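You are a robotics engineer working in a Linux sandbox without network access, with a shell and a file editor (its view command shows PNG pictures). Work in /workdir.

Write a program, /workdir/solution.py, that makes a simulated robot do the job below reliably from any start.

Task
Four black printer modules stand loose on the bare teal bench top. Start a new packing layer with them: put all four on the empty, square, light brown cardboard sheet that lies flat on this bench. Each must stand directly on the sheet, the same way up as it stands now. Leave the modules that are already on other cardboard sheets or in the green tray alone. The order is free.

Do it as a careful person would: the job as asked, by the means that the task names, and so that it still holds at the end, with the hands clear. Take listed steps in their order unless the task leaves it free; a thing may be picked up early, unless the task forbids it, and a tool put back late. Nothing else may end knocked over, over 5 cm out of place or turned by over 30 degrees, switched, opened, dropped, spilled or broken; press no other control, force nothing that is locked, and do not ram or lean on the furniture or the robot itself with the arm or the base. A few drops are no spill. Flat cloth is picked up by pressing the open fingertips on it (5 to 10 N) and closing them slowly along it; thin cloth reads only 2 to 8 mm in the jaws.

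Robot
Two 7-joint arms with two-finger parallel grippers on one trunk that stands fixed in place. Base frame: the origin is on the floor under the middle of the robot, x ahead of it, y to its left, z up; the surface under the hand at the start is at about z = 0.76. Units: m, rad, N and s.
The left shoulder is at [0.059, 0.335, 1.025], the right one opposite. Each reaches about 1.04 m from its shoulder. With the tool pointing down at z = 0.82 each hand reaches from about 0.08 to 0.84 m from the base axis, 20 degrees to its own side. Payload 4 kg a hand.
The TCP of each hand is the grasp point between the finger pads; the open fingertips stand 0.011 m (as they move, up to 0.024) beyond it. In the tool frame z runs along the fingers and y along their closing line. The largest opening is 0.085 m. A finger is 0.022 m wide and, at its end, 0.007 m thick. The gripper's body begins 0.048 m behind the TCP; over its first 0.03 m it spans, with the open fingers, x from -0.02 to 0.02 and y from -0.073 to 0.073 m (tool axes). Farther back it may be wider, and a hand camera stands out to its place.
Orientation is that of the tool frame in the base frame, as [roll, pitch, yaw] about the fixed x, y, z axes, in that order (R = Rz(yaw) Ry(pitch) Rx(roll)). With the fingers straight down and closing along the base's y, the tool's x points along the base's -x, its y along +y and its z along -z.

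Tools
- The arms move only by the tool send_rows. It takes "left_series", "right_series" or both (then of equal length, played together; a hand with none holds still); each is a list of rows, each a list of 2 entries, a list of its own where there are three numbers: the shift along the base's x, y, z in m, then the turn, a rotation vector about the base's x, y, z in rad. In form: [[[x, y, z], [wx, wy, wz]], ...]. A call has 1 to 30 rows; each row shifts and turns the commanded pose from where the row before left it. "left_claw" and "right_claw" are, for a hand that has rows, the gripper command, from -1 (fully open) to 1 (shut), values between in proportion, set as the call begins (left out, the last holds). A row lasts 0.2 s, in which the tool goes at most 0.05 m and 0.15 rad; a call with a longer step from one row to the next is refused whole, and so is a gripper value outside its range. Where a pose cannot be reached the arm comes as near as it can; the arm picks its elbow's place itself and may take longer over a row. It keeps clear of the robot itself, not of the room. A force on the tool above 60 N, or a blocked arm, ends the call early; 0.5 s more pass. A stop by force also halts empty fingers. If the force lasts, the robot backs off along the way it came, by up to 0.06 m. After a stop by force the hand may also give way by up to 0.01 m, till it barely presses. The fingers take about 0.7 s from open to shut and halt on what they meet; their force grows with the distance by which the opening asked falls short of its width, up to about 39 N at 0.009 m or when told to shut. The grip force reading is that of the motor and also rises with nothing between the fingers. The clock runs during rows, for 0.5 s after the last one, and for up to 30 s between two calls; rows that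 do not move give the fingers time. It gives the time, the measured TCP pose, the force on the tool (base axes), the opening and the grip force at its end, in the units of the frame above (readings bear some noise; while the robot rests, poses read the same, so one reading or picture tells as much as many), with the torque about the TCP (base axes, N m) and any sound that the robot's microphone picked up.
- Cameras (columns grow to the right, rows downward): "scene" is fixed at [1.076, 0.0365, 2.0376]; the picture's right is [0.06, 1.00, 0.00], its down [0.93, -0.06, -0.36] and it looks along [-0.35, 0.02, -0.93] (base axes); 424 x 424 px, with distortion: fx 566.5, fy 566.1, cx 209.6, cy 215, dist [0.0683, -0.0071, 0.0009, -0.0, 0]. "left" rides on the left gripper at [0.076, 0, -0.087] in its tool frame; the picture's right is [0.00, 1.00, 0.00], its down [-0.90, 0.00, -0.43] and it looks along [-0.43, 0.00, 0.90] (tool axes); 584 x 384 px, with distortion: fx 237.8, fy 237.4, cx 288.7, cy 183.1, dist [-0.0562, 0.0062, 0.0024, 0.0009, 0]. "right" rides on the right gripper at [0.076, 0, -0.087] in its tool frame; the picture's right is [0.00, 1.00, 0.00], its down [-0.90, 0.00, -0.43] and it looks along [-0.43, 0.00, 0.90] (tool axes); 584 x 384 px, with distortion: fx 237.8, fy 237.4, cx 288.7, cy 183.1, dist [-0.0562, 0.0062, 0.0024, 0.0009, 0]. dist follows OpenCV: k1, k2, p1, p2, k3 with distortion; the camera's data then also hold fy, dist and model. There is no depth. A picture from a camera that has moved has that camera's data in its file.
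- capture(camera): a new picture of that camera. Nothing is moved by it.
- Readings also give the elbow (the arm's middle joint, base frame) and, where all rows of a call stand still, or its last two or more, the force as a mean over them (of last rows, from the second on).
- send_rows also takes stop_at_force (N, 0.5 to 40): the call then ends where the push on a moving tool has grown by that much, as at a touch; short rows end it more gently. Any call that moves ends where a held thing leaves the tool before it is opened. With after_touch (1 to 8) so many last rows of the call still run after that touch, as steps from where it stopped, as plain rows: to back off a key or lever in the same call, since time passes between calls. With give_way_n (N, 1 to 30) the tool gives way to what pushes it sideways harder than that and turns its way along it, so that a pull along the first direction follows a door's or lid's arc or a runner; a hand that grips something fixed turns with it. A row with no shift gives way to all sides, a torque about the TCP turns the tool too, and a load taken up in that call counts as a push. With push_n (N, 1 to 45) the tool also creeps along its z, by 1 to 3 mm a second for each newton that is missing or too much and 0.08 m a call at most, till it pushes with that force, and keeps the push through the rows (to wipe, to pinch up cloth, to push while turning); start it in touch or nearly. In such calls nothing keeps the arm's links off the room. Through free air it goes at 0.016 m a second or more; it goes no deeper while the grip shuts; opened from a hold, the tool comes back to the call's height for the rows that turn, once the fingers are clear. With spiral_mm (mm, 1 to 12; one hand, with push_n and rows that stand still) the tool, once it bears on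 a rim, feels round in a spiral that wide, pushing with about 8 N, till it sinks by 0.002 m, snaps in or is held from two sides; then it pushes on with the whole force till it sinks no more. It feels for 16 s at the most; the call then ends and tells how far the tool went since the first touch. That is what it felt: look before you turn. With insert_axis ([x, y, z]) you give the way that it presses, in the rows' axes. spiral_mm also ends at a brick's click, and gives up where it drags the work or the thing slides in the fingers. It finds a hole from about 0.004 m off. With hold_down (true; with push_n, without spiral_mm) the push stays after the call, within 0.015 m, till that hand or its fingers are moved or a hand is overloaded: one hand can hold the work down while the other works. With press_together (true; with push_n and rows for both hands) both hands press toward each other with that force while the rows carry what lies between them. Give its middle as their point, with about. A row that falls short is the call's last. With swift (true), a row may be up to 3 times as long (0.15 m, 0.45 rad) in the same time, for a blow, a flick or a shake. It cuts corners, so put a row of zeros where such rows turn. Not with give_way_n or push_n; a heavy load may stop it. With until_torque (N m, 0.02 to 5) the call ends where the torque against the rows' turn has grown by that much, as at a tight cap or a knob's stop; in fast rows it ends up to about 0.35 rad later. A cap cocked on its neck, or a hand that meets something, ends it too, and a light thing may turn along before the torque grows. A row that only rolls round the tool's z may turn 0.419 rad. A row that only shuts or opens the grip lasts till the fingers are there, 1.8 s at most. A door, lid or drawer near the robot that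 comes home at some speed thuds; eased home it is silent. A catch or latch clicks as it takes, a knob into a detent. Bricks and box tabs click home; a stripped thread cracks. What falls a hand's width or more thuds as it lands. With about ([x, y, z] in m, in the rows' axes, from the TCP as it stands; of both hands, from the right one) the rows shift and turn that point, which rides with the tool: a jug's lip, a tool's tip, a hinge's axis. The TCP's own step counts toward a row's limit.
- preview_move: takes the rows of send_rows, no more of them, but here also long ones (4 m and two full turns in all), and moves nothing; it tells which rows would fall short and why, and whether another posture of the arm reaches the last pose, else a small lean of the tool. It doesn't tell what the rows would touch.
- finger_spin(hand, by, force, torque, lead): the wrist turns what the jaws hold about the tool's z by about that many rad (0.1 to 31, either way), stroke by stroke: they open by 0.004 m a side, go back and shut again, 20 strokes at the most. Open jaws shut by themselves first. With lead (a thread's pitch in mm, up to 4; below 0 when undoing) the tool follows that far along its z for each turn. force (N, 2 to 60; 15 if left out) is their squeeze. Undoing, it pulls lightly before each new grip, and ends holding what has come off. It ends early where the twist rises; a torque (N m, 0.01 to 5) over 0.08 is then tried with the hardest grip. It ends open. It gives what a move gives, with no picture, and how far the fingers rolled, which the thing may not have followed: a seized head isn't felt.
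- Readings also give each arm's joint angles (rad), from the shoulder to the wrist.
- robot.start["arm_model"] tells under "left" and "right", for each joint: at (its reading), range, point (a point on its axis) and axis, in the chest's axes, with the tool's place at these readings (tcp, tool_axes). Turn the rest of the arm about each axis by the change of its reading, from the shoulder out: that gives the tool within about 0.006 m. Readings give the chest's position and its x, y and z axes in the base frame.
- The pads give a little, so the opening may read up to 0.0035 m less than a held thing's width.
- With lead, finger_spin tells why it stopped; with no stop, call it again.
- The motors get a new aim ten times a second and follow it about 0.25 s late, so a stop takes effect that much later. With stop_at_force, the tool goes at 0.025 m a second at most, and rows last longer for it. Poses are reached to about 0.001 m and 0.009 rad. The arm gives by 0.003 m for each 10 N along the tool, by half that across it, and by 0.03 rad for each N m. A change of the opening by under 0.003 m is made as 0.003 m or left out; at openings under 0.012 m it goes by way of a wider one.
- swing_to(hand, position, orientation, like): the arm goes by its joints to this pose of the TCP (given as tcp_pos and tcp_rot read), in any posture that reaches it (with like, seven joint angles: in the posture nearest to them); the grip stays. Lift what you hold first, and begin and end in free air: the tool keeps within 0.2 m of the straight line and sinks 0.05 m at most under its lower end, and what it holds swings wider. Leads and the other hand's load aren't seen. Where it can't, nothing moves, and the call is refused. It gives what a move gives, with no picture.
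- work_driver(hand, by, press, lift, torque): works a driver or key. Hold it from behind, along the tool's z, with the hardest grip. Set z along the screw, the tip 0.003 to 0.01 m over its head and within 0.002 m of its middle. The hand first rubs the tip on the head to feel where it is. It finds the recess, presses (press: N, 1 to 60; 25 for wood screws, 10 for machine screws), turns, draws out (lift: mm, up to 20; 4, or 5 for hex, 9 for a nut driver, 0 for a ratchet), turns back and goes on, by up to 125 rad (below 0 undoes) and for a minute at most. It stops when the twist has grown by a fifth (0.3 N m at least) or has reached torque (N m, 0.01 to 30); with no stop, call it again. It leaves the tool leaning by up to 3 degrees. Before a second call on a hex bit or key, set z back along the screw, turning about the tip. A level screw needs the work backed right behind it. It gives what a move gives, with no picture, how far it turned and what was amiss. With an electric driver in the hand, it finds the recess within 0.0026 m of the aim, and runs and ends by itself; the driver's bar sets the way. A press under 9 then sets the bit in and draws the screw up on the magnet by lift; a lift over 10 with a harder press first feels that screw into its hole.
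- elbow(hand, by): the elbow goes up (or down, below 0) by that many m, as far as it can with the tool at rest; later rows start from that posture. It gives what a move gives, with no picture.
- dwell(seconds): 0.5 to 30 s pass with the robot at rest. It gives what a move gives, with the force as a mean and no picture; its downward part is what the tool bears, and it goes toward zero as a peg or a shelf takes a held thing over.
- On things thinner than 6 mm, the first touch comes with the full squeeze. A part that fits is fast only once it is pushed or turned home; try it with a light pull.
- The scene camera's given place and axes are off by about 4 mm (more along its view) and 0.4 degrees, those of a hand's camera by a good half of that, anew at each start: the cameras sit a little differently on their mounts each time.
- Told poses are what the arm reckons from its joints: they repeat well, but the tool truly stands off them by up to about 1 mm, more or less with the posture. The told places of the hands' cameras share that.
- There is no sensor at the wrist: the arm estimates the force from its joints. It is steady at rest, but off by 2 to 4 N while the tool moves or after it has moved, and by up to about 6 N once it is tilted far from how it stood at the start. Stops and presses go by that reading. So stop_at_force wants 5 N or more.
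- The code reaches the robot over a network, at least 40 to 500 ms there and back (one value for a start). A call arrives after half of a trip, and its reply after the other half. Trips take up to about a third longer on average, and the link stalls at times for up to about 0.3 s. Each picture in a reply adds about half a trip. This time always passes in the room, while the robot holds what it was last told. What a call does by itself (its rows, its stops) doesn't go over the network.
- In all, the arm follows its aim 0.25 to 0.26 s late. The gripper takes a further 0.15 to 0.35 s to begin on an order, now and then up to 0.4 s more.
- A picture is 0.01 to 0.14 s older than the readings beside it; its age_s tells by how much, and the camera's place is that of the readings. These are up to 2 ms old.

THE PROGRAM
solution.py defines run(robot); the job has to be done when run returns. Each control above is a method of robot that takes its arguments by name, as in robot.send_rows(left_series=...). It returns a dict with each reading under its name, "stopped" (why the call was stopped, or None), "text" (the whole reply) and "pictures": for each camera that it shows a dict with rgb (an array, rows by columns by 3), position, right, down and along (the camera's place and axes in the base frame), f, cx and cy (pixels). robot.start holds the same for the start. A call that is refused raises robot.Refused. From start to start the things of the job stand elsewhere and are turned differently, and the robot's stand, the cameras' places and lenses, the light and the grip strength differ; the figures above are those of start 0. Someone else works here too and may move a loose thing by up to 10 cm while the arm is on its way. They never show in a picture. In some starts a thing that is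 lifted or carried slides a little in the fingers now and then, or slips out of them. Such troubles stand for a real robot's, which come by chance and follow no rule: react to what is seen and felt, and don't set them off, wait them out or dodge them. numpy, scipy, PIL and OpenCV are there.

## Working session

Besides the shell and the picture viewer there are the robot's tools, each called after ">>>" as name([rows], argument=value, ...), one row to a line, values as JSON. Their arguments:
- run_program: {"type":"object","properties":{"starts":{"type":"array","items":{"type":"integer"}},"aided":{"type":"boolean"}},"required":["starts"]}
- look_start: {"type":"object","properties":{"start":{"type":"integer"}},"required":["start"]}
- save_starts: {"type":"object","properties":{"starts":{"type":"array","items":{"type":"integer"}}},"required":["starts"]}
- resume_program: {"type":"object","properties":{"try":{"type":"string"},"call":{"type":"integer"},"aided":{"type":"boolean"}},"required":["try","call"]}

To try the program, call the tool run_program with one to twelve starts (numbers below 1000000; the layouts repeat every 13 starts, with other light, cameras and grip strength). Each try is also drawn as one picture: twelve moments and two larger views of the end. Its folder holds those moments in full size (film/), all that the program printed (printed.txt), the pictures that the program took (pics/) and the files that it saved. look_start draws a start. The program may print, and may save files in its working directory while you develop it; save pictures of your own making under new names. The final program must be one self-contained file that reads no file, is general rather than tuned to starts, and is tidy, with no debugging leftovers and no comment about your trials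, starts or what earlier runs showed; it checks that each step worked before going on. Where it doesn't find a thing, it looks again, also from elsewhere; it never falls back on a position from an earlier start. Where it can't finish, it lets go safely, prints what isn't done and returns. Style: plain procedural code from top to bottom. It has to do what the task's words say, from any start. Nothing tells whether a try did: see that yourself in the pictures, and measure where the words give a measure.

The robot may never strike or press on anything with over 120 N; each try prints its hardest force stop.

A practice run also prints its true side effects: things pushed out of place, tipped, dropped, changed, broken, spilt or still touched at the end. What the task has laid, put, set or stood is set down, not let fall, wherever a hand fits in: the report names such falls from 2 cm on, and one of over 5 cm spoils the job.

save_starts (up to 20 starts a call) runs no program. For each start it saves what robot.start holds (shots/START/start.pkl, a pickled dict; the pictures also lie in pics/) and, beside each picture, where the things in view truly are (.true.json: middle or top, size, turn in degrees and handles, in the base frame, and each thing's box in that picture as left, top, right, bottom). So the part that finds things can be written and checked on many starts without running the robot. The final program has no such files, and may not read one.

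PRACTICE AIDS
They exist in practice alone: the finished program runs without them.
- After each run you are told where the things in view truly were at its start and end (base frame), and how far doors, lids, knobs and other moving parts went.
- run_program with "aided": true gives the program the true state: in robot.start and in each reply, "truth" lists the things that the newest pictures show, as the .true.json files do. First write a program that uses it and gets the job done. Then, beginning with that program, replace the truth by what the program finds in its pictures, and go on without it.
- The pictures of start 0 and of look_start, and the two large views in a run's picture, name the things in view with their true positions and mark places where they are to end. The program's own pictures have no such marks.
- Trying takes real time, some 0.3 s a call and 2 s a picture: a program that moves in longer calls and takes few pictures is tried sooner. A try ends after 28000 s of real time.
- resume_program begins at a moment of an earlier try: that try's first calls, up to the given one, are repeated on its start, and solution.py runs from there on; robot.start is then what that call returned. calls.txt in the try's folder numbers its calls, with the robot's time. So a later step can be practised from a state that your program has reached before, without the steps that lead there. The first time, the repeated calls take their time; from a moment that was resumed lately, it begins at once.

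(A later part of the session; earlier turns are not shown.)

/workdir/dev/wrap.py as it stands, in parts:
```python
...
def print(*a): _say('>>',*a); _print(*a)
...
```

>>> run_program(starts=[5128,6000,6001,6002,6003,6004,6005,6006,6007,6008,6009,6010])

```text
start 5128: the program ran to its end; ended at 185 s after 148 calls; force stops 0; side effects: none; picture: runs/017_start5128/film.png
truly, at the start (base frame, m): printer module middle [0.412, -0.141, 0.776], turned -96.0 degrees; square cardboard sheet middle [0.704, 0.163, 0.761], turned 179.0 degrees; printer module middle [0.889, 0.427, 0.776], turned 45.0 degrees; printer module middle [0.91, 0.15, 0.776], turned -70.0 degrees; tested printer module middle [0.696, -0.072, 0.776], turned 43.0 degrees; screw jar lid middle [0.53, 0.4, 0.814], turned -90.0 degrees; screw jar middle [0.53, 0.4, 0.789], turned -90.0 degrees; spare screw tray middle [0.7, 0.4, 0.767], turned -90.0 degrees
truly, at the end (base frame, m): printer module middle [0.644, 0.229, 0.779], turned 179.0 degrees; square cardboard sheet middle [0.704, 0.163, 0.761], turned 179.0 degrees; printer module middle [0.778, 0.224, 0.779], turned 0.0 degrees; printer module middle [0.787, 0.096, 0.779], turned -91.0 degrees; tested printer module middle [0.638, 0.103, 0.779], turned 88.0 degrees; screw jar lid middle [0.53, 0.4, 0.814], turned -90.0 degrees; screw jar middle [0.53, 0.4, 0.789], turned -90.0 degrees; spare screw tray middle [0.7, 0.4, 0.767], turned -90.0 degrees; cardboard offcut middle [0.73, -0.312, 0.761], turned -91.0 degrees; screwdriver cord middle [0.807, -0.338, 0.766]; supply switch middle [0.767, -0.558, 0.819], turned to 11.0 degrees (shut -11.0, open 11.0)
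truly, parts that move: supply switch turns from -11 (shut) to 11 (open) degrees: 11 at the start, 11 to 11 on the way, 11 at the end; start lever turns from 0 (shut) to 5 (open) degrees: -0 at the start, -0 to -0 on the way, -0 at the end; screwdriver bit turns from 0 (shut) to 360 (open) degrees: 0 at the start, 0 to 0 on the way, 0 at the end
Done: all four modules stand on the sheet.

start 6000: the program ran to its end; ended at 182 s after 133 calls; force stops 0; side effects: none; picture: runs/017_start6000/film.png
truly, at the start (base frame, m): printer module middle [0.601, -0.187, 0.776], turned 119.0 degrees; square cardboard sheet middle [0.741, 0.108, 0.761], turned -171.0 degrees; printer module middle [0.954, 0.19, 0.776], turned 33.0 degrees; printer module middle [0.942, 0.08, 0.776], turned -90.0 degrees; tested printer module middle [0.937, -0.033, 0.776], turned 26.0 degrees; screw jar lid middle [0.58, 0.4, 0.814], turned -90.0 degrees; screw jar middle [0.58, 0.4, 0.789], turned -90.0 degrees; cardboard offcut middle [0.78, -0.312, 0.761], turned -91.0 degrees; spare screw tray middle [0.75, 0.4, 0.767], turned -90.0 degrees; screwdriver cord middle [0.857, -0.338, 0.766]
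truly, at the end (base frame, m): printer module middle [0.685, 0.039, 0.779], turned 99.0 degrees; square cardboard sheet middle [0.741, 0.108, 0.761], turned -171.0 degrees; printer module middle [0.799, 0.184, 0.779], turned 12.0 degrees; printer module middle [0.677, 0.164, 0.779], turned -81.0 degrees; tested printer module middle [0.821, 0.062, 0.779], turned 9.0 degrees; screw jar lid middle [0.58, 0.4, 0.814], turned -90.0 degrees; screw jar middle [0.58, 0.4, 0.789], turned -90.0 degrees; spare screw tray middle [0.75, 0.4, 0.767], turned -90.0 degrees; cardboard offcut middle [0.78, -0.312, 0.761], turned -91.0 degrees
truly, parts that move: supply switch turns from -11 (shut) to 11 (open) degrees: 11 at the start, 11 to 11 on the way, 11 at the end; start lever turns from 0 (shut) to 5 (open) degrees: -0 at the start, -0 to -0 on the way, -0 at the end; screwdriver bit turns from 0 (shut) to 360 (open) degrees: 0 at the start, 0 to 0 on the way, 0 at the end; direction switch slides from 0 (shut) to 8 (open) mm: -0 at the start, -0 to -0 on the way, -0 at the end
Done: all four modules stand on the sheet.

start 6001: the program ran to its end; ended at 206 s after 148 calls; force stops 0; side effects: none; picture: runs/017_start6001/film.png
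truly, at the start (base frame, m): printer module middle [0.446, -0.314, 0.776], turned -10.0 degrees; square cardboard sheet middle [0.679, 0.047, 0.761], turned 4.0 degrees; printer module middle [0.826, 0.358, 0.776], turned -115.0 degrees; printer module middle [0.906, 0.22, 0.776], turned -102.0 degrees; tested printer module middle [0.872, -0.083, 0.776], turned 123.0 degrees; screw jar lid middle [0.53, 0.35, 0.814], turned -90.0 degrees; screw jar middle [0.53, 0.35, 0.789], turned -90.0 degrees; spare screw tray middle [0.7, 0.35, 0.767], turned -90.0 degrees; cardboard offcut middle [0.73, -0.362, 0.761], turned -91.0 degrees; screwdriver cord middle [0.807, -0.388, 0.766]
truly, at the end (base frame, m): printer module middle [0.618, -0.02, 0.779], turned 4.0 degrees; square cardboard sheet middle [0.679, 0.047, 0.761], turned 4.0 degrees; printer module middle [0.609, 0.105, 0.779], turned -86.0 degrees; printer module middle [0.755, 0.117, 0.779], turned -86.0 degrees; tested printer module middle [0.754, -0.014, 0.779], turned 94.0 degrees; screw jar lid middle [0.53, 0.35, 0.814], turned -90.0 degrees; screw jar middle [0.53, 0.35, 0.789], turned -90.0 degrees; spare screw tray middle [0.7, 0.35, 0.767], turned -90.0 degrees; cardboard offcut middle [0.73, -0.362, 0.761], turned -91.0 degrees; screwdriver cord middle [0.807, -0.388, 0.766]
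truly, parts that move: start lever turns from 0 (shut) to 5 (open) degrees: -0 at the start, -0 to -0 on the way, -0 at the end; screwdriver bit turns from 0 (shut) to 360 (open) degrees: 0 at the start, 0 to 0 on the way, 0 at the end; supply switch turns from -11 (shut) to 11 (open) degrees: 11 at the start, 11 to 11 on the way, 11 at the end
Done: all four modules stand on the sheet.

start 6002: the program ran to its end; ended at 191 s after 141 calls; force stops 0; side effects: none; picture: runs/017_start6002/film.png
truly, at the start (base frame, m): printer module middle [0.398, -0.185, 0.776], turned 84.0 degrees; square cardboard sheet middle [0.626, -0.014, 0.761], turned 178.0 degrees; printer module middle [0.841, 0.369, 0.776], turned 150.0 degrees; printer module middle [0.786, 0.238, 0.776], turned -18.0 degrees; tested printer module middle [0.825, 0.032, 0.776], turned 96.0 degrees; screw jar lid middle [0.48, 0.35, 0.814], turned -90.0 degrees; screw jar middle [0.48, 0.35, 0.789], turned -90.0 degrees; cardboard offcut middle [0.68, -0.362, 0.761], turned -91.0 degrees; spare screw tray middle [0.65, 0.35, 0.767], turned -90.0 degrees; screwdriver cord middle [0.757, -0.388, 0.766]
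truly, at the end (base frame, m): printer module middle [0.555, -0.077, 0.779], turned 89.0 degrees; square cardboard sheet middle [0.626, -0.014, 0.761], turned 178.0 degrees; printer module middle [0.695, 0.047, 0.779], turned 178.0 degrees; printer module middle [0.558, 0.059, 0.779], turned -2.0 degrees; tested printer module middle [0.69, -0.08, 0.779], turned 88.0 degrees; screw jar lid middle [0.48, 0.35, 0.814], turned -90.0 degrees; screw jar middle [0.48, 0.35, 0.789], turned -90.0 degrees; spare screw tray middle [0.65, 0.35, 0.767], turned -90.0 degrees; cardboard offcut middle [0.68, -0.362, 0.761], turned -91.0 degrees; screwdriver cord middle [0.757, -0.388, 0.766]; small module board middle [0.789, 0.248, 0.761], turned -18.0 degrees
truly, parts that move: start lever turns from 0 (shut) to 5 (open) degrees: -0 at the start, -0 to -0 on the way, -0 at the end; direction switch slides from 0 (shut) to 8 (open) mm: -0 at the start, -0 to -0 on the way, -0 at the end
Done: all four modules stand on the sheet.

start 6003: the program ran to its end; ended at 179 s after 149 calls; force stops 0; side effects: none; picture: runs/017_start6003/film.png
truly, at the start (base frame, m): printer module middle [0.572, -0.277, 0.776], turned -1.0 degrees; square cardboard sheet middle [0.654, 0.123, 0.761], turned -123.0 degrees; printer module middle [0.902, 0.215, 0.776], turned -153.0 degrees; printer module middle [0.877, 0.115, 0.776], turned -80.0 degrees; tested printer module middle [0.898, -0.035, 0.776], turned -95.0 degrees; screw jar lid middle [0.53, 0.4, 0.814], turned -90.0 degrees; screw jar middle [0.53, 0.4, 0.789], turned -90.0 degrees; cardboard offcut middle [0.73, -0.312, 0.761], turned -91.0 degrees; spare screw tray middle [0.7, 0.4,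 0.767], turned -90.0 degrees; screwdriver cord middle [0.807, -0.338, 0.766]
truly, at the end (base frame, m): printer module middle [0.566, 0.101, 0.779], turned -32.0 degrees; square cardboard sheet middle [0.654, 0.123, 0.761], turned -123.0 degrees; printer module middle [0.743, 0.152, 0.779], turned 149.0 degrees; printer module middle [0.65, 0.209, 0.779], turned -122.0 degrees; tested printer module middle [0.674, 0.035, 0.779], turned -123.0 degrees; screw jar lid middle [0.53, 0.4, 0.814], turned -90.0 degrees; screw jar middle [0.53, 0.4, 0.789], turned -90.0 degrees; spare screw tray middle [0.7, 0.4, 0.767], turned -90.0 degrees; cardboard offcut middle [0.73, -0.312, 0.761], turned -91.0 degrees; screwdriver cord middle [0.807, -0.338, 0.766]; supply switch middle [0.767, -0.558, 0.819], turned to 11.0 degrees (shut -11.0, open 11.0)
truly, parts that move: supply switch turns from -11 (shut) to 11 (open) degrees: 11 at the start, 11 to 11 on the way, 11 at the end; screwdriver speed dial turns from -50 (shut) to 50 (open) degrees: 50 at the start, 50 to 50 on the way, 50 at the end; start lever turns from 0 (shut) to 5 (open) degrees: -0 at the start, -0 to -0 on the way, -0 at the end; direction switch slides from 0 (shut) to 8 (open) mm: -0 at the start, -0 to -0 on the way, -0 at the end; screwdriver bit turns from 0 (shut) to 360 (open) degrees: 0 at the start, 0 to 0 on the way, 0 at the end
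Done: all four modules stand on the sheet.

start 6004: the program ran to its end; ended at 170 s after 142 calls; force stops 0; side effects: none; picture: runs/017_start6004/film.png
truly, at the start (base frame, m): printer module middle [0.584, -0.152, 0.776], turned 63.0 degrees; square cardboard sheet middle [0.676, 0.121, 0.761], turned 92.0 degrees; printer module middle [0.873, 0.433, 0.776], turned 106.0 degrees; printer module middle [0.903, 0.155, 0.776], turned -88.0 degrees; tested printer module middle [0.92, -0.088, 0.776], turned -170.0 degrees; screw jar lid middle [0.53, 0.4, 0.814], turned -90.0 degrees; screw jar middle [0.53, 0.4, 0.789], turned -90.0 degrees; spare screw tray middle [0.7, 0.4, 0.767], turned -90.0 degrees; cardboard offcut middle [0.73, -0.312, 0.761], turned -91.0 degrees; screwdriver cord middle [0.807, -0.338, 0.766]
truly, at the end (base frame, m): printer module middle [0.616, 0.054, 0.779], turned 92.0 degrees; square cardboard sheet middle [0.676, 0.121, 0.761], turned 92.0 degrees; printer module middle [0.614, 0.191, 0.779], turned 91.0 degrees; printer module middle [0.75, 0.194, 0.779], turned -89.0 degrees; tested printer module middle [0.744, 0.059, 0.779], turned -177.0 degrees; screw jar lid middle [0.53, 0.4, 0.814], turned -90.0 degrees; screw jar middle [0.53, 0.4, 0.789], turned -90.0 degrees; spare screw tray middle [0.7, 0.4, 0.767], turned -90.0 degrees; cardboard offcut middle [0.73, -0.312, 0.761], turned -91.0 degrees; screwdriver cord middle [0.807, -0.338, 0.766]; supply switch middle [0.767, -0.558, 0.819], turned to 11.0 degrees (shut -11.0, open 11.0)
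truly, parts that move: supply switch turns from -11 (shut) to 11 (open) degrees: 11 at the start, 11 to 11 on the way, 11 at the end; start lever turns from 0 (shut) to 5 (open) degrees: -0 at the start, -0 to -0 on the way, -0 at the end; screwdriver bit turns from 0 (shut) to 360 (open) degrees: 0 at the start, 0 to 0 on the way, 0 at the end; direction switch slides from 0 (shut) to 8 (open) mm: -0 at the start, -0 to -0 on the way, -0 at the end
Done: all four modules stand on the sheet.

start 6005: the program ran to its end; ended at 211 s after 152 calls; force stops 0; side effects: none; picture: runs/017_start6005/film.png
truly, at the start (base frame, m): printer module middle [0.517, -0.343, 0.776], turned -77.0 degrees; square cardboard sheet middle [0.656, 0.064, 0.761], turned -69.0 degrees; printer module middle [0.923, 0.345, 0.776], turned -120.0 degrees; printer module middle [0.892, 0.034, 0.776], turned 174.0 degrees; tested printer module middle [0.892, -0.101, 0.776], turned -32.0 degrees; screw jar lid middle [0.53, 0.35, 0.814], turned -90.0 degrees; screw jar middle [0.53, 0.35, 0.789], turned -90.0 degrees; cardboard offcut middle [0.73, -0.362, 0.761], turned -91.0 degrees; spare screw tray middle [0.7, 0.35, 0.767], turned -90.0 degrees; screwdriver cord middle [0.807, -0.388, 0.766]
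truly, at the end (base frame, m): printer module middle [0.622, -0.021, 0.779], turned -70.0 degrees; square cardboard sheet middle [0.656, 0.064, 0.761], turned -69.0 degrees; printer module middle [0.692, 0.148, 0.779], turned -70.0 degrees; printer module middle [0.576, 0.094, 0.779], turned -159.0 degrees; tested printer module middle [0.74, 0.024, 0.779], turned -69.0 degrees; screw jar lid middle [0.53, 0.35, 0.814], turned -90.0 degrees; screw jar middle [0.53, 0.35, 0.789], turned -90.0 degrees; spare screw tray middle [0.7, 0.35, 0.767], turned -90.0 degrees; cardboard offcut middle [0.73, -0.362, 0.761], turned -91.0 degrees; screwdriver cord middle [0.807, -0.388, 0.766]
truly, parts that move: supply switch turns from -11 (shut) to 11 (open) degrees: 11 at the start, 11 to 11 on the way, 11 at the end; screwdriver speed dial turns from -50 (shut) to 50 (open) degrees: 50 at the start, 50 to 50 on the way, 50 at the end; start lever turns from 0 (shut) to 5 (open) degrees: -0 at the start, -0 to -0 on the way, -0 at the end; screwdriver bit turns from 0 (shut) to 360 (open) degrees: 0 at the start, 0 to 0 on the way, 0 at the end; direction switch slides from 0 (shut) to 8 (open) mm: -0 at the start, -0 to -0 on the way, -0 at the end
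Done: all four modules stand on the sheet.

start 6006: the program ran to its end; ended at 201 s after 132 calls; force stops 0; side effects: none; picture: runs/017_start6006/film.png
truly, at the start (base frame, m): printer module middle [0.598, -0.169, 0.776], turned 104.0 degrees; square cardboard sheet middle [0.678, 0.065, 0.761], turned -90.0 degrees; printer module middle [0.87, 0.318, 0.776], turned -167.0 degrees; printer module middle [0.872, 0.057, 0.776], turned -155.0 degrees; tested printer module middle [0.889, -0.068, 0.776], turned -131.0 degrees; screw jar lid middle [0.53, 0.35, 0.814], turned -90.0 degrees; screw jar middle [0.53, 0.35, 0.789], turned -90.0 degrees; cardboard offcut middle [0.73, -0.362, 0.761], turned -91.0 degrees; spare screw tray middle [0.7, 0.35, 0.767], turned -90.0 degrees; screwdriver cord middle [0.807, -0.388, 0.766]
truly, at the end (base frame, m): printer module middle [0.617, -0.002, 0.779], turned 89.0 degrees; square cardboard sheet middle [0.678, 0.065, 0.761], turned -90.0 degrees; printer module middle [0.619, 0.133, 0.779], turned -180.0 degrees; printer module middle [0.743, 0.122, 0.779], turned 179.0 degrees; tested printer module middle [0.74, -0.004, 0.779], turned 179.0 degrees; screw jar lid middle [0.53, 0.35, 0.814], turned -90.0 degrees; screw jar middle [0.53, 0.35, 0.789], turned -90.0 degrees; spare screw tray middle [0.7, 0.35, 0.767], turned -90.0 degrees; cardboard offcut middle [0.73, -0.362, 0.761], turned -91.0 degrees; screwdriver cord middle [0.807, -0.388, 0.766]
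truly, parts that move: screwdriver bit turns from 0 (shut) to 360 (open) degrees: 0 at the start, 0 to 0 on the way, 0 at the end; start lever turns from 0 (shut) to 5 (open) degrees: -0 at the start, -0 to -0 on the way, -0 at the end; direction switch slides from 0 (shut) to 8 (open) mm: -0 at the start, -0 to -0 on the way, -0 at the end
Done: all four modules stand on the sheet.

start 6007: the program ran to its end; ended at 190 s after 147 calls; force stops 0; side effects: none; picture: runs/017_start6007/film.png
truly, at the start (base frame, m): printer module middle [0.567, -0.4, 0.776], turned 52.0 degrees; square cardboard sheet middle [0.671, 0.052, 0.761], turned 92.0 degrees; printer module middle [0.882, 0.278, 0.776], turned -51.0 degrees; printer module middle [0.876, 0.037, 0.776], turned 109.0 degrees; tested printer module middle [0.886, -0.125, 0.776], turned 93.0 degrees; screw jar lid middle [0.53, 0.35, 0.814], turned -90.0 degrees; screw jar middle [0.53, 0.35, 0.789], turned -90.0 degrees; spare screw tray middle [0.7, 0.35, 0.767], turned -90.0 degrees; cardboard offcut middle [0.73, -0.362, 0.761], turned -91.0 degrees; screwdriver cord middle [0.807, -0.388, 0.766]
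truly, at the end (base frame, m): printer module middle [0.612, -0.018, 0.779], turned 92.0 degrees; square cardboard sheet middle [0.671, 0.052, 0.761], turned 92.0 degrees; printer module middle [0.603, 0.118, 0.779], turned -88.0 degrees; printer module middle [0.724, 0.122, 0.779], turned 91.0 degrees; tested printer module middle [0.738, -0.014, 0.779], turned 93.0 degrees; screw jar lid middle [0.53, 0.35, 0.814], turned -90.0 degrees; screw jar middle [0.53, 0.35, 0.789], turned -90.0 degrees; spare screw tray middle [0.7, 0.35, 0.767], turned -90.0 degrees; cardboard offcut middle [0.73, -0.362, 0.761], turned -91.0 degrees; screwdriver cord middle [0.807, -0.388, 0.766]
truly, parts that move: supply switch turns from -11 (shut) to 11 (open) degrees: 11 at the start, 11 to 11 on the way, 11 at the end; screwdriver speed dial turns from -50 (shut) to 50 (open) degrees: 50 at the start, 50 to 50 on the way, 50 at the end; start lever turns from 0 (shut) to 5 (open) degrees: -0 at the start, -0 to -0 on the way, -0 at the end; screwdriver bit turns from 0 (shut) to 360 (open) degrees: 0 at the start, 0 to 0 on the way, 0 at the end; direction switch slides from 0 (shut) to 8 (open) mm: -0 at the start, -0 to -0 on the way, -0 at the end
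Done: all four modules stand on the sheet.

start 6008: the program ran to its end; ended at 239 s after 159 calls; force stops 0; side effects: none; picture: runs/017_start6008/film.png
truly, at the start (base frame, m): printer module middle [0.474, -0.235, 0.776], turned 145.0 degrees; square cardboard sheet middle [0.678, 0.065, 0.761], turned -90.0 degrees; printer module middle [0.883, 0.204, 0.776], turned 8.0 degrees; printer module middle [0.884, 0.058, 0.776], turned -143.0 degrees; tested printer module middle [0.819, -0.134, 0.776], turned 82.0 degrees; screw jar lid middle [0.53, 0.35, 0.814], turned -90.0 degrees; cardboard offcut middle [0.73, -0.362, 0.761], turned -91.0 degrees; screw jar middle [0.53, 0.35, 0.789], turned -90.0 degrees; screwdriver cord middle [0.807, -0.388, 0.766]; spare screw tray middle [0.7, 0.35, 0.767], turned -90.0 degrees; supply switch middle [0.767, -0.608, 0.819], turned to 11.0 degrees (shut -11.0, open 11.0); screwdriver speed dial middle [0.812, -0.62, 0.824], turned to 50.0 degrees (shut -50.0, open 50.0); screwdriver power supply middle [0.8, -0.62, 0.787], turned -90.0 degrees
truly, at the end (base frame, m): printer module middle [0.62, -0.006, 0.779], turned -179.0 degrees; square cardboard sheet middle [0.678, 0.065, 0.761], turned -90.0 degrees; printer module middle [0.742, 0.135, 0.779], turned 1.0 degrees; printer module middle [0.757, -0.003, 0.779], turned -90.0 degrees; tested printer module middle [0.616, 0.132, 0.779], turned 91.0 degrees; screw jar lid middle [0.53, 0.35, 0.814], turned -90.0 degrees; screw jar middle [0.53, 0.35, 0.789], turned -90.0 degrees; spare screw tray middle [0.7, 0.35, 0.767], turned -90.0 degrees; cardboard offcut middle [0.73, -0.362, 0.761], turned -91.0 degrees; screwdriver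 cord middle [0.807, -0.388, 0.766]
truly, parts that move: supply switch turns from -11 (shut) to 11 (open) degrees: 11 at the start, 11 to 11 on the way, 11 at the end; screwdriver speed dial turns from -50 (shut) to 50 (open) degrees: 50 at the start, 50 to 50 on the way, 50 at the end; start lever turns from 0 (shut) to 5 (open) degrees: -0 at the start, -0 to -0 on the way, -0 at the end; screwdriver bit turns from 0 (shut) to 360 (open) degrees: 0 at the start, 0 to 0 on the way, 0 at the end
A module may rest on its nose; stroking it level.
A module may rest on its nose; stroking it level.
Done: all four modules stand on the sheet.

start 6009: the program ran to its end; ended at 321 s after 195 calls; force stops 0; side effects: none; picture: runs/017_start6009/film.png
truly, at the start (base frame, m): printer module middle [0.487, -0.067, 0.776], turned 158.0 degrees; square cardboard sheet middle [0.781, 0.115, 0.761], turned -151.0 degrees; printer module middle [0.923, 0.433, 0.776], turned 176.0 degrees; printer module middle [0.97, 0.156, 0.776], turned 95.0 degrees; tested printer module middle [0.89, -0.075, 0.776], turned -3.0 degrees; screw jar lid middle [0.58, 0.4, 0.814], turned -90.0 degrees; screw jar middle [0.58, 0.4, 0.789], turned -90.0 degrees; spare screw tray middle [0.75, 0.4, 0.767], turned -90.0 degrees
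truly, at the end (base frame, m): printer module middle [0.692, 0.138, 0.779], turned -150.0 degrees; square cardboard sheet middle [0.781, 0.115, 0.761], turned -151.0 degrees; printer module middle [0.804, 0.211, 0.779], turned -151.0 degrees; printer module middle [0.861, 0.089, 0.779], turned 118.0 degrees; tested printer module middle [0.749, 0.027, 0.779], turned 30.0 degrees; screw jar lid middle [0.58, 0.4, 0.814], turned -90.0 degrees; screw jar middle [0.58, 0.4, 0.789], turned -90.0 degrees; spare screw tray middle [0.75, 0.4, 0.767], turned -90.0 degrees; cardboard offcut middle [0.78, -0.312, 0.761], turned -91.0 degrees
truly, parts that move: start lever turns from 0 (shut) to 5 (open) degrees: -0 at the start, -0 to -0 on the way, -0 at the end; screwdriver bit turns from 0 (shut) to 360 (open) degrees: 0 at the start, 0 to 0 on the way, 0 at the end; direction switch slides from 0 (shut) to 8 (open) mm: -0 at the start, -0 to -0 on the way, -0 at the end
The module slipped or did not get to its slot; looking again.
The module slipped or did not get to its slot; looking again.
The module slipped or did not get to its slot; looking again.
A module may rest on its nose; stroking it level.
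Done: all four modules stand on the sheet.

start 6010: the program ran to its end; ended at 285 s after 201 calls; force stops 0; side effects: none; picture: runs/017_start6010/film.png
truly, at the start (base frame, m): printer module middle [0.415, -0.171, 0.776], turned -37.0 degrees; square cardboard sheet middle [0.654, 0.136, 0.761], turned 180.0 degrees; printer module middle [0.882, 0.298, 0.776], turned -11.0 degrees; printer module middle [0.88, 0.14, 0.776], turned 151.0 degrees; tested printer module middle [0.807, -0.071, 0.776], turned 157.0 degrees; screw jar lid middle [0.53, 0.35, 0.814], turned -90.0 degrees; screw jar middle [0.53, 0.35, 0.789], turned -90.0 degrees; spare screw tray middle [0.7, 0.35, 0.767], turned -90.0 degrees
truly, at the end (base frame, m): printer module middle [0.587, 0.2, 0.779], turned -1.0 degrees; square cardboard sheet middle [0.654, 0.136, 0.761], turned 180.0 degrees; printer module middle [0.727, 0.198, 0.779], turned -1.0 degrees; printer module middle [0.724, 0.059, 0.779], turned 178.0 degrees; tested printer module middle [0.588, 0.073, 0.779], turned -180.0 degrees; screw jar lid middle [0.53, 0.35, 0.814], turned -90.0 degrees; screw jar middle [0.53, 0.35, 0.789], turned -90.0 degrees; spare screw tray middle [0.7, 0.35, 0.767], turned -90.0 degrees; cardboard offcut middle [0.73, -0.362, 0.761], turned -91.0 degrees; screwdriver cord middle [0.807, -0.388, 0.766]
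truly, parts that move: start lever turns from 0 (shut) to 5 (open) degrees: -0 at the start, -0 to -0 on the way, -0 at the end; screwdriver bit turns from 0 (shut) to 360 (open) degrees: 0 at the start, 0 to 0 on the way, 0 at the end
The module slipped or did not get to its slot; looking again.
The module slipped or did not get to its slot; looking again.
A module may rest on its nose; stroking it level.
A module may rest on its nose; stroking it level.
Done: all four modules stand on the sheet.
```

```bash
cd /workdir && ls runs/017_start6002 runs/017_start6002/film; grep -rl "small module board" --include=*.json --include=*.txt . | head -20; python - <<'EOF'
import pickle,glob,collections
names=collections.Counter()
for f in glob.glob('runs/*/log.pkl'):
    L=pickle.load(open(f,'rb'))
    seen=set()
    for i,e in enumerate(L):
        if isinstance(e,dict) and e.get('truth'):
            for t in e['truth']:
                names[t['name']]+=1
                if 'board' in t['name'] and 'cardboard' not in t['name'] and (t['name'],tuple(t['centre'])) not in seen:
                    seen.add((t['name'],tuple(t['centre']))); print(f,i,t['name'],t['centre'],t.get('size'),t.get('yaw'))
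print(names)
EOF
```

```text
runs/017_start6002:
calls.txt
film
film.png
pics
printed.txt
solution.py

runs/017_start6002/film:
00_0s.png
01_17s.png
02_33s.png
03_50s.png
04_65s.png
05_82s.png
06_101s.png
07_116s.png
08_130s.png
09_155s.png
10_176s.png
11_191s.png
./shots/14/pics/000_scene.true.json
./shots/14/pics/000_right.true.json
./shots/14/pics/000_left.true.json
./shots/4/pics/000_scene.true.json
./shots/4/pics/000_right.true.json
./shots/4/pics/000_left.true.json
runs/008_start8/log.pkl 3 small module board [0.862, 0.59, 0.786] [0.054, 0.011, 0.004] 90.0
runs/008_start8/log.pkl 3 small module board [0.93, 0.588, 0.786] [0.054, 0.011, 0.004] 87.0
runs/008_start8/log.pkl 3 small module board [0.997, 0.59, 0.786] [0.054, 0.011, 0.004] 89.0
runs/008_start8/log.pkl 3 small module board [0.795, 0.672, 0.786] [0.054, 0.011, 0.004] 93.0
runs/008_start8/log.pkl 4 small module board [0.862, 0.671, 0.786] [0.054, 0.011, 0.004] 91.0
runs/008_start8/log.pkl 16 small module board [0.916, 0.218, 0.761] [0.054, 0.011, 0.004] -102.0
runs/011_start3/log.pkl 3 small module board [0.96, 0.155, 0.761] [0.054, 0.011, 0.004] 95.0
runs/011_start3/log.pkl 54 small module board [0.912, 0.64, 0.786] [0.054, 0.011, 0.004] 90.0
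runs/011_start3/log.pkl 54 small module board [0.98, 0.638, 0.786] [0.054, 0.011, 0.004] 87.0
runs/011_start3/log.pkl 54 small module board [1.047, 0.64, 0.786] [0.054, 0.011, 0.004] 89.0
runs/011_start3/log.pkl 54 small module board [0.912, 0.721, 0.786] [0.054, 0.011, 0.004] 91.0
runs/011_start3/log.pkl 54 small module board [0.845, 0.722, 0.786] [0.054, 0.011, 0.004] 93.0
runs/011_start3/log.pkl 55 small module board [1.113, 0.64, 0.786] [0.054, 0.011, 0.004] 89.0
runs/008_start10/log.pkl 15 small module board [0.887, 0.117, 0.761] [0.054, 0.011, 0.004] -80.0
runs/012_start207/log.pkl 22 small module board [0.891, 0.023, 0.761] [0.054, 0.011, 0.004] 174.0
runs/012_start207/log.pkl 41 small module board [0.93, 0.588, 0.786] [0.054, 0.011, 0.004] 87.0
runs/012_start207/log.pkl 41 small module board [0.862, 0.59, 0.786] [0.054, 0.011, 0.004] 90.0
runs/012_start207/log.pkl 41 small module board [0.997, 0.59, 0.786] [0.054, 0.011, 0.004] 89.0
runs/012_start207/log.pkl 41 small module board [1.063, 0.59, 0.786] [0.054, 0.011, 0.004] 89.0
runs/013_start221/log.pkl 28 small module board [0.862, 0.59, 0.786] [0.054, 0.011, 0.004] 90.0
runs/013_start221/log.pkl 32 small module board [0.93, 0.588, 0.786] [0.054, 0.011, 0.004] 87.0
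runs/013_start221/log.pkl 60 small module board [0.876, 0.048, 0.761] [0.054, 0.011, 0.004] -155.0
runs/012_start211/log.pkl 3 small module board [0.912, 0.64, 0.786] [0.054, 0.011, 0.004] 90.0
runs/012_start211/log.pkl 3 small module board [0.98, 0.638, 0.786] [0.054, 0.011, 0.004] 87.0
runs/012_start211/log.pkl 3 small module board [1.047, 0.64, 0.786] [0.054, 0.011, 0.004] 89.0
runs/012_start211/log.pkl 3 small module board [0.96, 0.155, 0.761] [0.054, 0.011, 0.004] 95.0
runs/012_start211/log.pkl 3 small module board [1.113, 0.64, 0.786] [0.054, 0.011, 0.004] 89.0
runs/006_start2/log.pkl 13 small module board [0.891, 0.05, 0.761] [0.054, 0.011, 0.004] -143.0
runs/006_start2/log.pkl 50 small module board [0.941, 0.054, 0.761] [0.054, 0.011, 0.004] -93.0
runs/012_start205/log.pkl 27 small module board [0.887, 0.117, 0.761] [0.054, 0.011, 0.004] -80.0
runs/007_start9/log.pkl 30 small module board [0.947, 0.59, 0.786] [0.054, 0.011, 0.004] 89.0
runs/007_start9/log.pkl 32 small module board [0.789, 0.248, 0.761] [0.054, 0.011, 0.004] -18.0
runs/007_start9/log.pkl 33 small module board [0.812, 0.59, 0.786] [0.054, 0.011, 0.004] 90.0
runs/007_start9/log.pkl 33 small module board [0.88, 0.588, 0.786] [0.054, 0.011, 0.004] 87.0
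runs/007_start9/log.pkl 40 small module board [1.013, 0.59, 0.786] [0.054, 0.011, 0.004] 89.0
runs/007_start9/log.pkl 41 small module board [0.878, 0.671, 0.786] [0.054, 0.011, 0.004] 90.0
runs/006_start5/log.pkl 3 small module board [0.862, 0.59, 0.786] [0.054, 0.011, 0.004] 90.0
runs/006_start5/log.pkl 3 small module board [0.93, 0.588, 0.786] [0.054, 0.011, 0.004] 87.0
runs/006_start5/log.pkl 3 small module board [0.997, 0.59, 0.786] [0.054, 0.011, 0.004] 89.0
runs/006_start5/log.pkl 3 small module board [0.795, 0.672, 0.786] [0.054, 0.011, 0.004] 93.0
runs/006_start5/log.pkl 3 small module board [0.862, 0.671, 0.786] [0.054, 0.011, 0.004] 91.0
runs/006_start5/log.pkl 7 small module board [0.884, 0.048, 0.761] [0.054, 0.011, 0.004] -166.0
runs/007_start10/log.pkl 15 small module board [0.887, 0.117, 0.761] [0.054, 0.011, 0.004] -80.0
runs/011_start6/log.pkl 30 small module board [0.92, 0.153, 0.761] [0.054, 0.011, 0.004] -70.0
runs/011_start6/log.pkl 45 small module board [0.862, 0.64, 0.786] [0.054, 0.011, 0.004] 90.0
runs/011_start6/log.pkl 45 small module board [0.93, 0.638, 0.786] [0.054, 0.011, 0.004] 87.0
runs/011_start6/log.pkl 45 small module board [0.997, 0.64, 0.786] [0.054, 0.011, 0.004] 89.0
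runs/011_start6/log.pkl 45 small module board [0.795, 0.722, 0.786] [0.054, 0.011, 0.004] 93.0
runs/011_start6/log.pkl 46 small module board [1.063, 0.64, 0.786] [0.054, 0.011, 0.004] 89.0
runs/007_start8/log.pkl 3 small module board [0.862, 0.59, 0.786] [0.054, 0.011, 0.004] 90.0
runs/007_start8/log.pkl 3 small module board [0.93, 0.588, 0.786] [0.054, 0.011, 0.004] 87.0
runs/007_start8/log.pkl 3 small module board [0.997, 0.59, 0.786] [0.054, 0.011, 0.004] 89.0
runs/007_start8/log.pkl 3 small module board [0.795, 0.672, 0.786] [0.054, 0.011, 0.004] 93.0
runs/007_start8/log.pkl 4 small module board [0.862, 0.671, 0.786] [0.054, 0.011, 0.004] 91.0
runs/007_start8/log.pkl 15 small module board [0.916, 0.218, 0.761] [0.054, 0.011, 0.004] -102.0
runs/011_start7/log.pkl 23 small module board [0.953, 0.08, 0.761] [0.054, 0.011, 0.004] -90.0
runs/010_start10/log.pkl 27 small module board [0.887, 0.117, 0.761] [0.054, 0.011, 0.004] -80.0
runs/012_start204/log.pkl 35 small module board [0.812, 0.59, 0.786] [0.054, 0.011, 0.004] 90.0
runs/012_start204/log.pkl 35 small module board [0.88, 0.588, 0.786] [0.054, 0.011, 0.004] 87.0
runs/012_start204/log.pkl 35 small module board [0.947, 0.59, 0.786] [0.054, 0.011, 0.004] 89.0
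runs/012_start204/log.pkl 38 small module board [0.789, 0.248, 0.761] [0.054, 0.011, 0.004] -18.0
runs/012_start204/log.pkl 54 small module board [1.013, 0.59, 0.786] [0.054, 0.011, 0.004] 89.0
runs/012_start208/log.pkl 18 small module board [0.862, 0.59, 0.786] [0.054, 0.011, 0.004] 90.0
runs/012_start208/log.pkl 18 small module board [0.93, 0.588, 0.786] [0.054, 0.011, 0.004] 87.0
runs/012_start208/log.pkl 18 small module board [0.862, 0.671, 0.786] [0.054, 0.011, 0.004] 91.0
runs/012_start208/log.pkl 19 small module board [0.997, 0.59, 0.786] [0.054, 0.011, 0.004] 89.0
runs/012_start208/log.pkl 42 small module board [0.876, 0.047, 0.761] [0.054, 0.011, 0.004] -155.0
runs/008_start1/log.pkl 13 small module board [0.866, 0.034, 0.761] [0.054, 0.011, 0.004] 109.0
runs/008_start1/log.pkl 23 small module board [0.862, 0.59, 0.786] [0.054, 0.011, 0.004] 90.0
runs/008_start1/log.pkl 23 small module board [0.93, 0.588, 0.786] [0.054, 0.011, 0.004] 87.0
runs/008_start1/log.pkl 24 small module board [0.997, 0.59, 0.786] [0.054, 0.011, 0.004] 89.0
runs/012_start200/log.pkl 3 small module board [0.862, 0.59, 0.786] [0.054, 0.011, 0.004] 90.0
runs/012_start200/log.pkl 3 small module board [0.93, 0.588, 0.786] [0.054, 0.011, 0.004] 87.0
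runs/012_start200/log.pkl 3 small module board [0.997, 0.59, 0.786] [0.054, 0.011, 0.004] 89.0
runs/012_start200/log.pkl 3 small module board [0.862, 0.671, 0.786] [0.054, 0.011, 0.004] 91.0
runs/012_start200/log.pkl 8 small module board [0.884, 0.048, 0.761] [0.054, 0.011, 0.004] -166.0
runs/007_start2/log.pkl 13 small module board [0.891, 0.05, 0.761] [0.054, 0.011, 0.004] -143.0
runs/013_start220/log.pkl 30 small module board [0.891, 0.024, 0.761] [0.054, 0.011, 0.004] 174.0
runs/013_start220/log.pkl 53 small module board [0.862, 0.59, 0.786] [0.054, 0.011, 0.004] 90.0
runs/013_start220/log.pkl 53 small module board [0.93, 0.588, 0.786] [0.054, 0.011, 0.004] 87.0
runs/013_start220/log.pkl 53 small module board [0.997, 0.59, 0.786] [0.054, 0.011, 0.004] 89.0
runs/013_start220/log.pkl 57 small module board [1.063, 0.59, 0.786] [0.054, 0.011, 0.004] 89.0
runs/013_start220/log.pkl 57 small module board [0.862, 0.672, 0.786] [0.054, 0.011, 0.004] 91.0
runs/006_start3/log.pkl 3 small module board [0.912, 0.64, 0.786] [0.054, 0.011, 0.004] 90.0
runs/006_start3/log.pkl 3 small module board [0.98, 0.638, 0.786] [0.054, 0.011, 0.004] 87.0
runs/006_start3/log.pkl 3 small module board [1.047, 0.64, 0.786] [0.054, 0.011, 0.004] 89.0
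runs/006_start3/log.pkl 3 small module board [0.912, 0.721, 0.786] [0.054, 0.011, 0.004] 91.0
runs/006_start3/log.pkl 3 small module board [0.845, 0.722, 0.786] [0.054, 0.011, 0.004] 93.0
runs/006_start3/log.pkl 4 small module board [1.113, 0.64, 0.786] [0.054, 0.011, 0.004] 89.0
runs/006_start3/log.pkl 4 small module board [0.96, 0.155, 0.761] [0.054, 0.011, 0.004] 95.0
runs/011_start10/log.pkl 27 small module board [0.887, 0.117, 0.761] [0.054, 0.011, 0.004] -80.0
runs/006_start1/log.pkl 13 small module board [0.866, 0.034, 0.761] [0.054, 0.011, 0.004] 109.0
runs/006_start1/log.pkl 23 small module board [0.862, 0.59, 0.786] [0.054, 0.011, 0.004] 90.0
runs/006_start1/log.pkl 23 small module board [0.93, 0.588, 0.786] [0.054, 0.011, 0.004] 87.0
runs/006_start1/log.pkl 24 small module board [0.997, 0.59, 0.786] [0.054, 0.011, 0.004] 89.0
runs/013_start222/log.pkl 38 small module board [0.866, 0.034, 0.761] [0.054, 0.011, 0.004] 109.0
runs/013_start222/log.pkl 76 small module board [0.862, 0.59, 0.786] [0.054, 0.011, 0.004] 90.0
runs/013_start222/log.pkl 77 small module board [0.93, 0.588, 0.786] [0.054, 0.011, 0.004] 87.0
runs/012_start210/log.pkl 18 small module board [0.891, 0.05, 0.761] [0.054, 0.011, 0.004] -143.0
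runs/006_start4/log.pkl 3 small module board [0.875, 0.131, 0.761] [0.054, 0.011, 0.004] 151.0
runs/006_start4/log.pkl 3 small module board [0.862, 0.59, 0.786] [0.054, 0.011, 0.004] 90.0
runs/006_start4/log.pkl 4 small module board [0.795, 0.672, 0.786] [0.054, 0.011, 0.004] 93.0
runs/012_start202/log.pkl 30 small module board [0.953, 0.08, 0.761] [0.054, 0.011, 0.004] -90.0
runs/007_start11/log.pkl 3 small module board [0.862, 0.64, 0.786] [0.054, 0.011, 0.004] 90.0
runs/007_start11/log.pkl 3 small module board [0.93, 0.638, 0.786] [0.054, 0.011, 0.004] 87.0
runs/007_start11/log.pkl 4 small module board [0.997, 0.64, 0.786] [0.054, 0.011, 0.004] 89.0
runs/007_start11/log.pkl 15 small module board [0.914, 0.156, 0.761] [0.054, 0.011, 0.004] -88.0
runs/008_start11/log.pkl 3 small module board [0.862, 0.64, 0.786] [0.054, 0.011, 0.004] 90.0
runs/008_start11/log.pkl 3 small module board [0.93, 0.638, 0.786] [0.054, 0.011, 0.004] 87.0
runs/008_start11/log.pkl 4 small module board [0.997, 0.64, 0.786] [0.054, 0.011, 0.004] 89.0
runs/008_start11/log.pkl 15 small module board [0.914, 0.156, 0.761] [0.054, 0.011, 0.004] -88.0
runs/006_start6/log.pkl 24 small module board [0.92, 0.153, 0.761] [0.054, 0.011, 0.004] -70.0
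runs/006_start6/log.pkl 36 small module board [0.862, 0.64, 0.786] [0.054, 0.011, 0.004] 90.0
runs/006_start6/log.pkl 36 small module board [0.93, 0.638, 0.786] [0.054, 0.011, 0.004] 87.0
runs/006_start6/log.pkl 36 small module board [0.997, 0.64, 0.786] [0.054, 0.011, 0.004] 89.0
runs/006_start6/log.pkl 36 small module board [1.063, 0.64, 0.786] [0.054, 0.011, 0.004] 89.0
runs/012_start201/log.pkl 23 small module board [0.92, 0.153, 0.761] [0.054, 0.011, 0.004] -70.0
runs/012_start201/log.pkl 35 small module board [0.862, 0.64, 0.786] [0.054, 0.011, 0.004] 90.0
runs/012_start201/log.pkl 35 small module board [0.93, 0.638, 0.786] [0.054, 0.011, 0.004] 87.0
runs/012_start201/log.pkl 35 small module board [0.997, 0.64, 0.786] [0.054, 0.011, 0.004] 89.0
runs/012_start201/log.pkl 35 small module board [1.063, 0.64, 0.786] [0.054, 0.011, 0.004] 89.0
runs/007_start7/log.pkl 15 small module board [0.953, 0.08, 0.761] [0.054, 0.011, 0.004] -90.0
runs/012_start203/log.pkl 3 small module board [0.862, 0.59, 0.786] [0.054, 0.011, 0.004] 90.0
runs/012_start203/log.pkl 3 small module board [0.93, 0.588, 0.786] [0.054, 0.011, 0.004] 87.0
runs/012_start203/log.pkl 3 small module board [0.997, 0.59, 0.786] [0.054, 0.011, 0.004] 89.0
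runs/012_start203/log.pkl 3 small module board [0.795, 0.672, 0.786] [0.054, 0.011, 0.004] 93.0
runs/012_start203/log.pkl 4 small module board [0.862, 0.671, 0.786] [0.054, 0.011, 0.004] 91.0
runs/012_start203/log.pkl 26 small module board [0.916, 0.218, 0.761] [0.054, 0.011, 0.004] -102.0
runs/010_start8/log.pkl 3 small module board [0.862, 0.59, 0.786] [0.054, 0.011, 0.004] 90.0
runs/010_start8/log.pkl 3 small module board [0.93, 0.588, 0.786] [0.054, 0.011, 0.004] 87.0
runs/010_start8/log.pkl 3 small module board [0.997, 0.59, 0.786] [0.054, 0.011, 0.004] 89.0
runs/010_start8/log.pkl 3 small module board [0.795, 0.672, 0.786] [0.054, 0.011, 0.004] 93.0
runs/010_start8/log.pkl 4 small module board [0.862, 0.671, 0.786] [0.054, 0.011, 0.004] 91.0
runs/010_start8/log.pkl 27 small module board [0.916, 0.218, 0.761] [0.054, 0.011, 0.004] -102.0
runs/016_start5128/log.pkl 9 small module board [0.862, 0.64, 0.786] [0.054, 0.011, 0.004] 90.0
runs/010_start11/log.pkl 3 small module board [0.862, 0.64, 0.786] [0.054, 0.011, 0.004] 90.0
runs/010_start11/log.pkl 3 small module board [0.93, 0.638, 0.786] [0.054, 0.011, 0.004] 87.0
runs/010_start11/log.pkl 4 small module board [0.997, 0.64, 0.786] [0.054, 0.011, 0.004] 89.0
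runs/010_start11/log.pkl 26 small module board [0.914, 0.156, 0.761] [0.054, 0.011, 0.004] -88.0
runs/005_start0/log.pkl 13 small module board [0.862, 0.59, 0.786] [0.054, 0.011, 0.004] 90.0
runs/005_start0/log.pkl 13 small module board [0.93, 0.588, 0.786] [0.054, 0.011, 0.004] 87.0
runs/005_start0/log.pkl 27 small module board [0.876, 0.047, 0.761] [0.054, 0.011, 0.004] -155.0
runs/012_start209/log.pkl 32 small module board [0.866, 0.034, 0.761] [0.054, 0.011, 0.004] 109.0
runs/012_start209/log.pkl 49 small module board [0.862, 0.59, 0.786] [0.054, 0.011, 0.004] 90.0
runs/012_start209/log.pkl 49 small module board [0.93, 0.588, 0.786] [0.054, 0.011, 0.004] 87.0
runs/012_start209/log.pkl 50 small module board [0.997, 0.59, 0.786] [0.054, 0.011, 0.004] 89.0
runs/007_start12/log.pkl 13 small module board [0.891, 0.024, 0.761] [0.054, 0.011, 0.004] 174.0
runs/007_start12/log.pkl 23 small module board [0.862, 0.59, 0.786] [0.054, 0.011, 0.004] 90.0
runs/007_start12/log.pkl 23 small module board [0.93, 0.588, 0.786] [0.054, 0.011, 0.004] 87.0
runs/007_start12/log.pkl 23 small module board [0.997, 0.59, 0.786] [0.054, 0.011, 0.004] 89.0
runs/007_start12/log.pkl 23 small module board [1.063, 0.59, 0.786] [0.054, 0.011, 0.004] 89.0
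runs/007_start12/log.pkl 23 small module board [0.862, 0.672, 0.786] [0.054, 0.011, 0.004] 91.0
runs/012_start206/log.pkl 3 small module board [0.862, 0.64, 0.786] [0.054, 0.011, 0.004] 90.0
runs/012_start206/log.pkl 3 small module board [0.93, 0.638, 0.786] [0.054, 0.011, 0.004] 87.0
runs/012_start206/log.pkl 3 small module board [0.997, 0.64, 0.786] [0.054, 0.011, 0.004] 89.0
runs/012_start206/log.pkl 3 small module board [0.862, 0.722, 0.786] [0.054, 0.011, 0.004] 91.0
runs/012_start206/log.pkl 3 small module board [0.795, 0.722, 0.786] [0.054, 0.011, 0.004] 93.0
runs/012_start206/log.pkl 26 small module board [0.913, 0.156, 0.761] [0.054, 0.011, 0.004] -88.0
Counter({'printer module': 8772, 'black screw': 4350, 'square cardboard sheet': 2625, 'tested printer module': 2625, 'spare screw tray': 2150, 'screw jar lid': 1992, 'screw jar': 1960, 'cardboard offcut': 1867, 'small module board': 1707, 'screwdriver cord': 1549, 'red sticker': 1357, 'screw tray': 1319, 'screwdriver bit': 454, 'start lever': 396, 'supply switch': 392, 'electric screwdriver': 384, 'direction switch': 141, 'screwdriver power supply': 96, 'screwdriver speed dial': 52, 'short cardboard sheet': 31, 'wide cardboard sheet': 12, 'long cardboard sheet': 11, 'tester lid': 2})
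```

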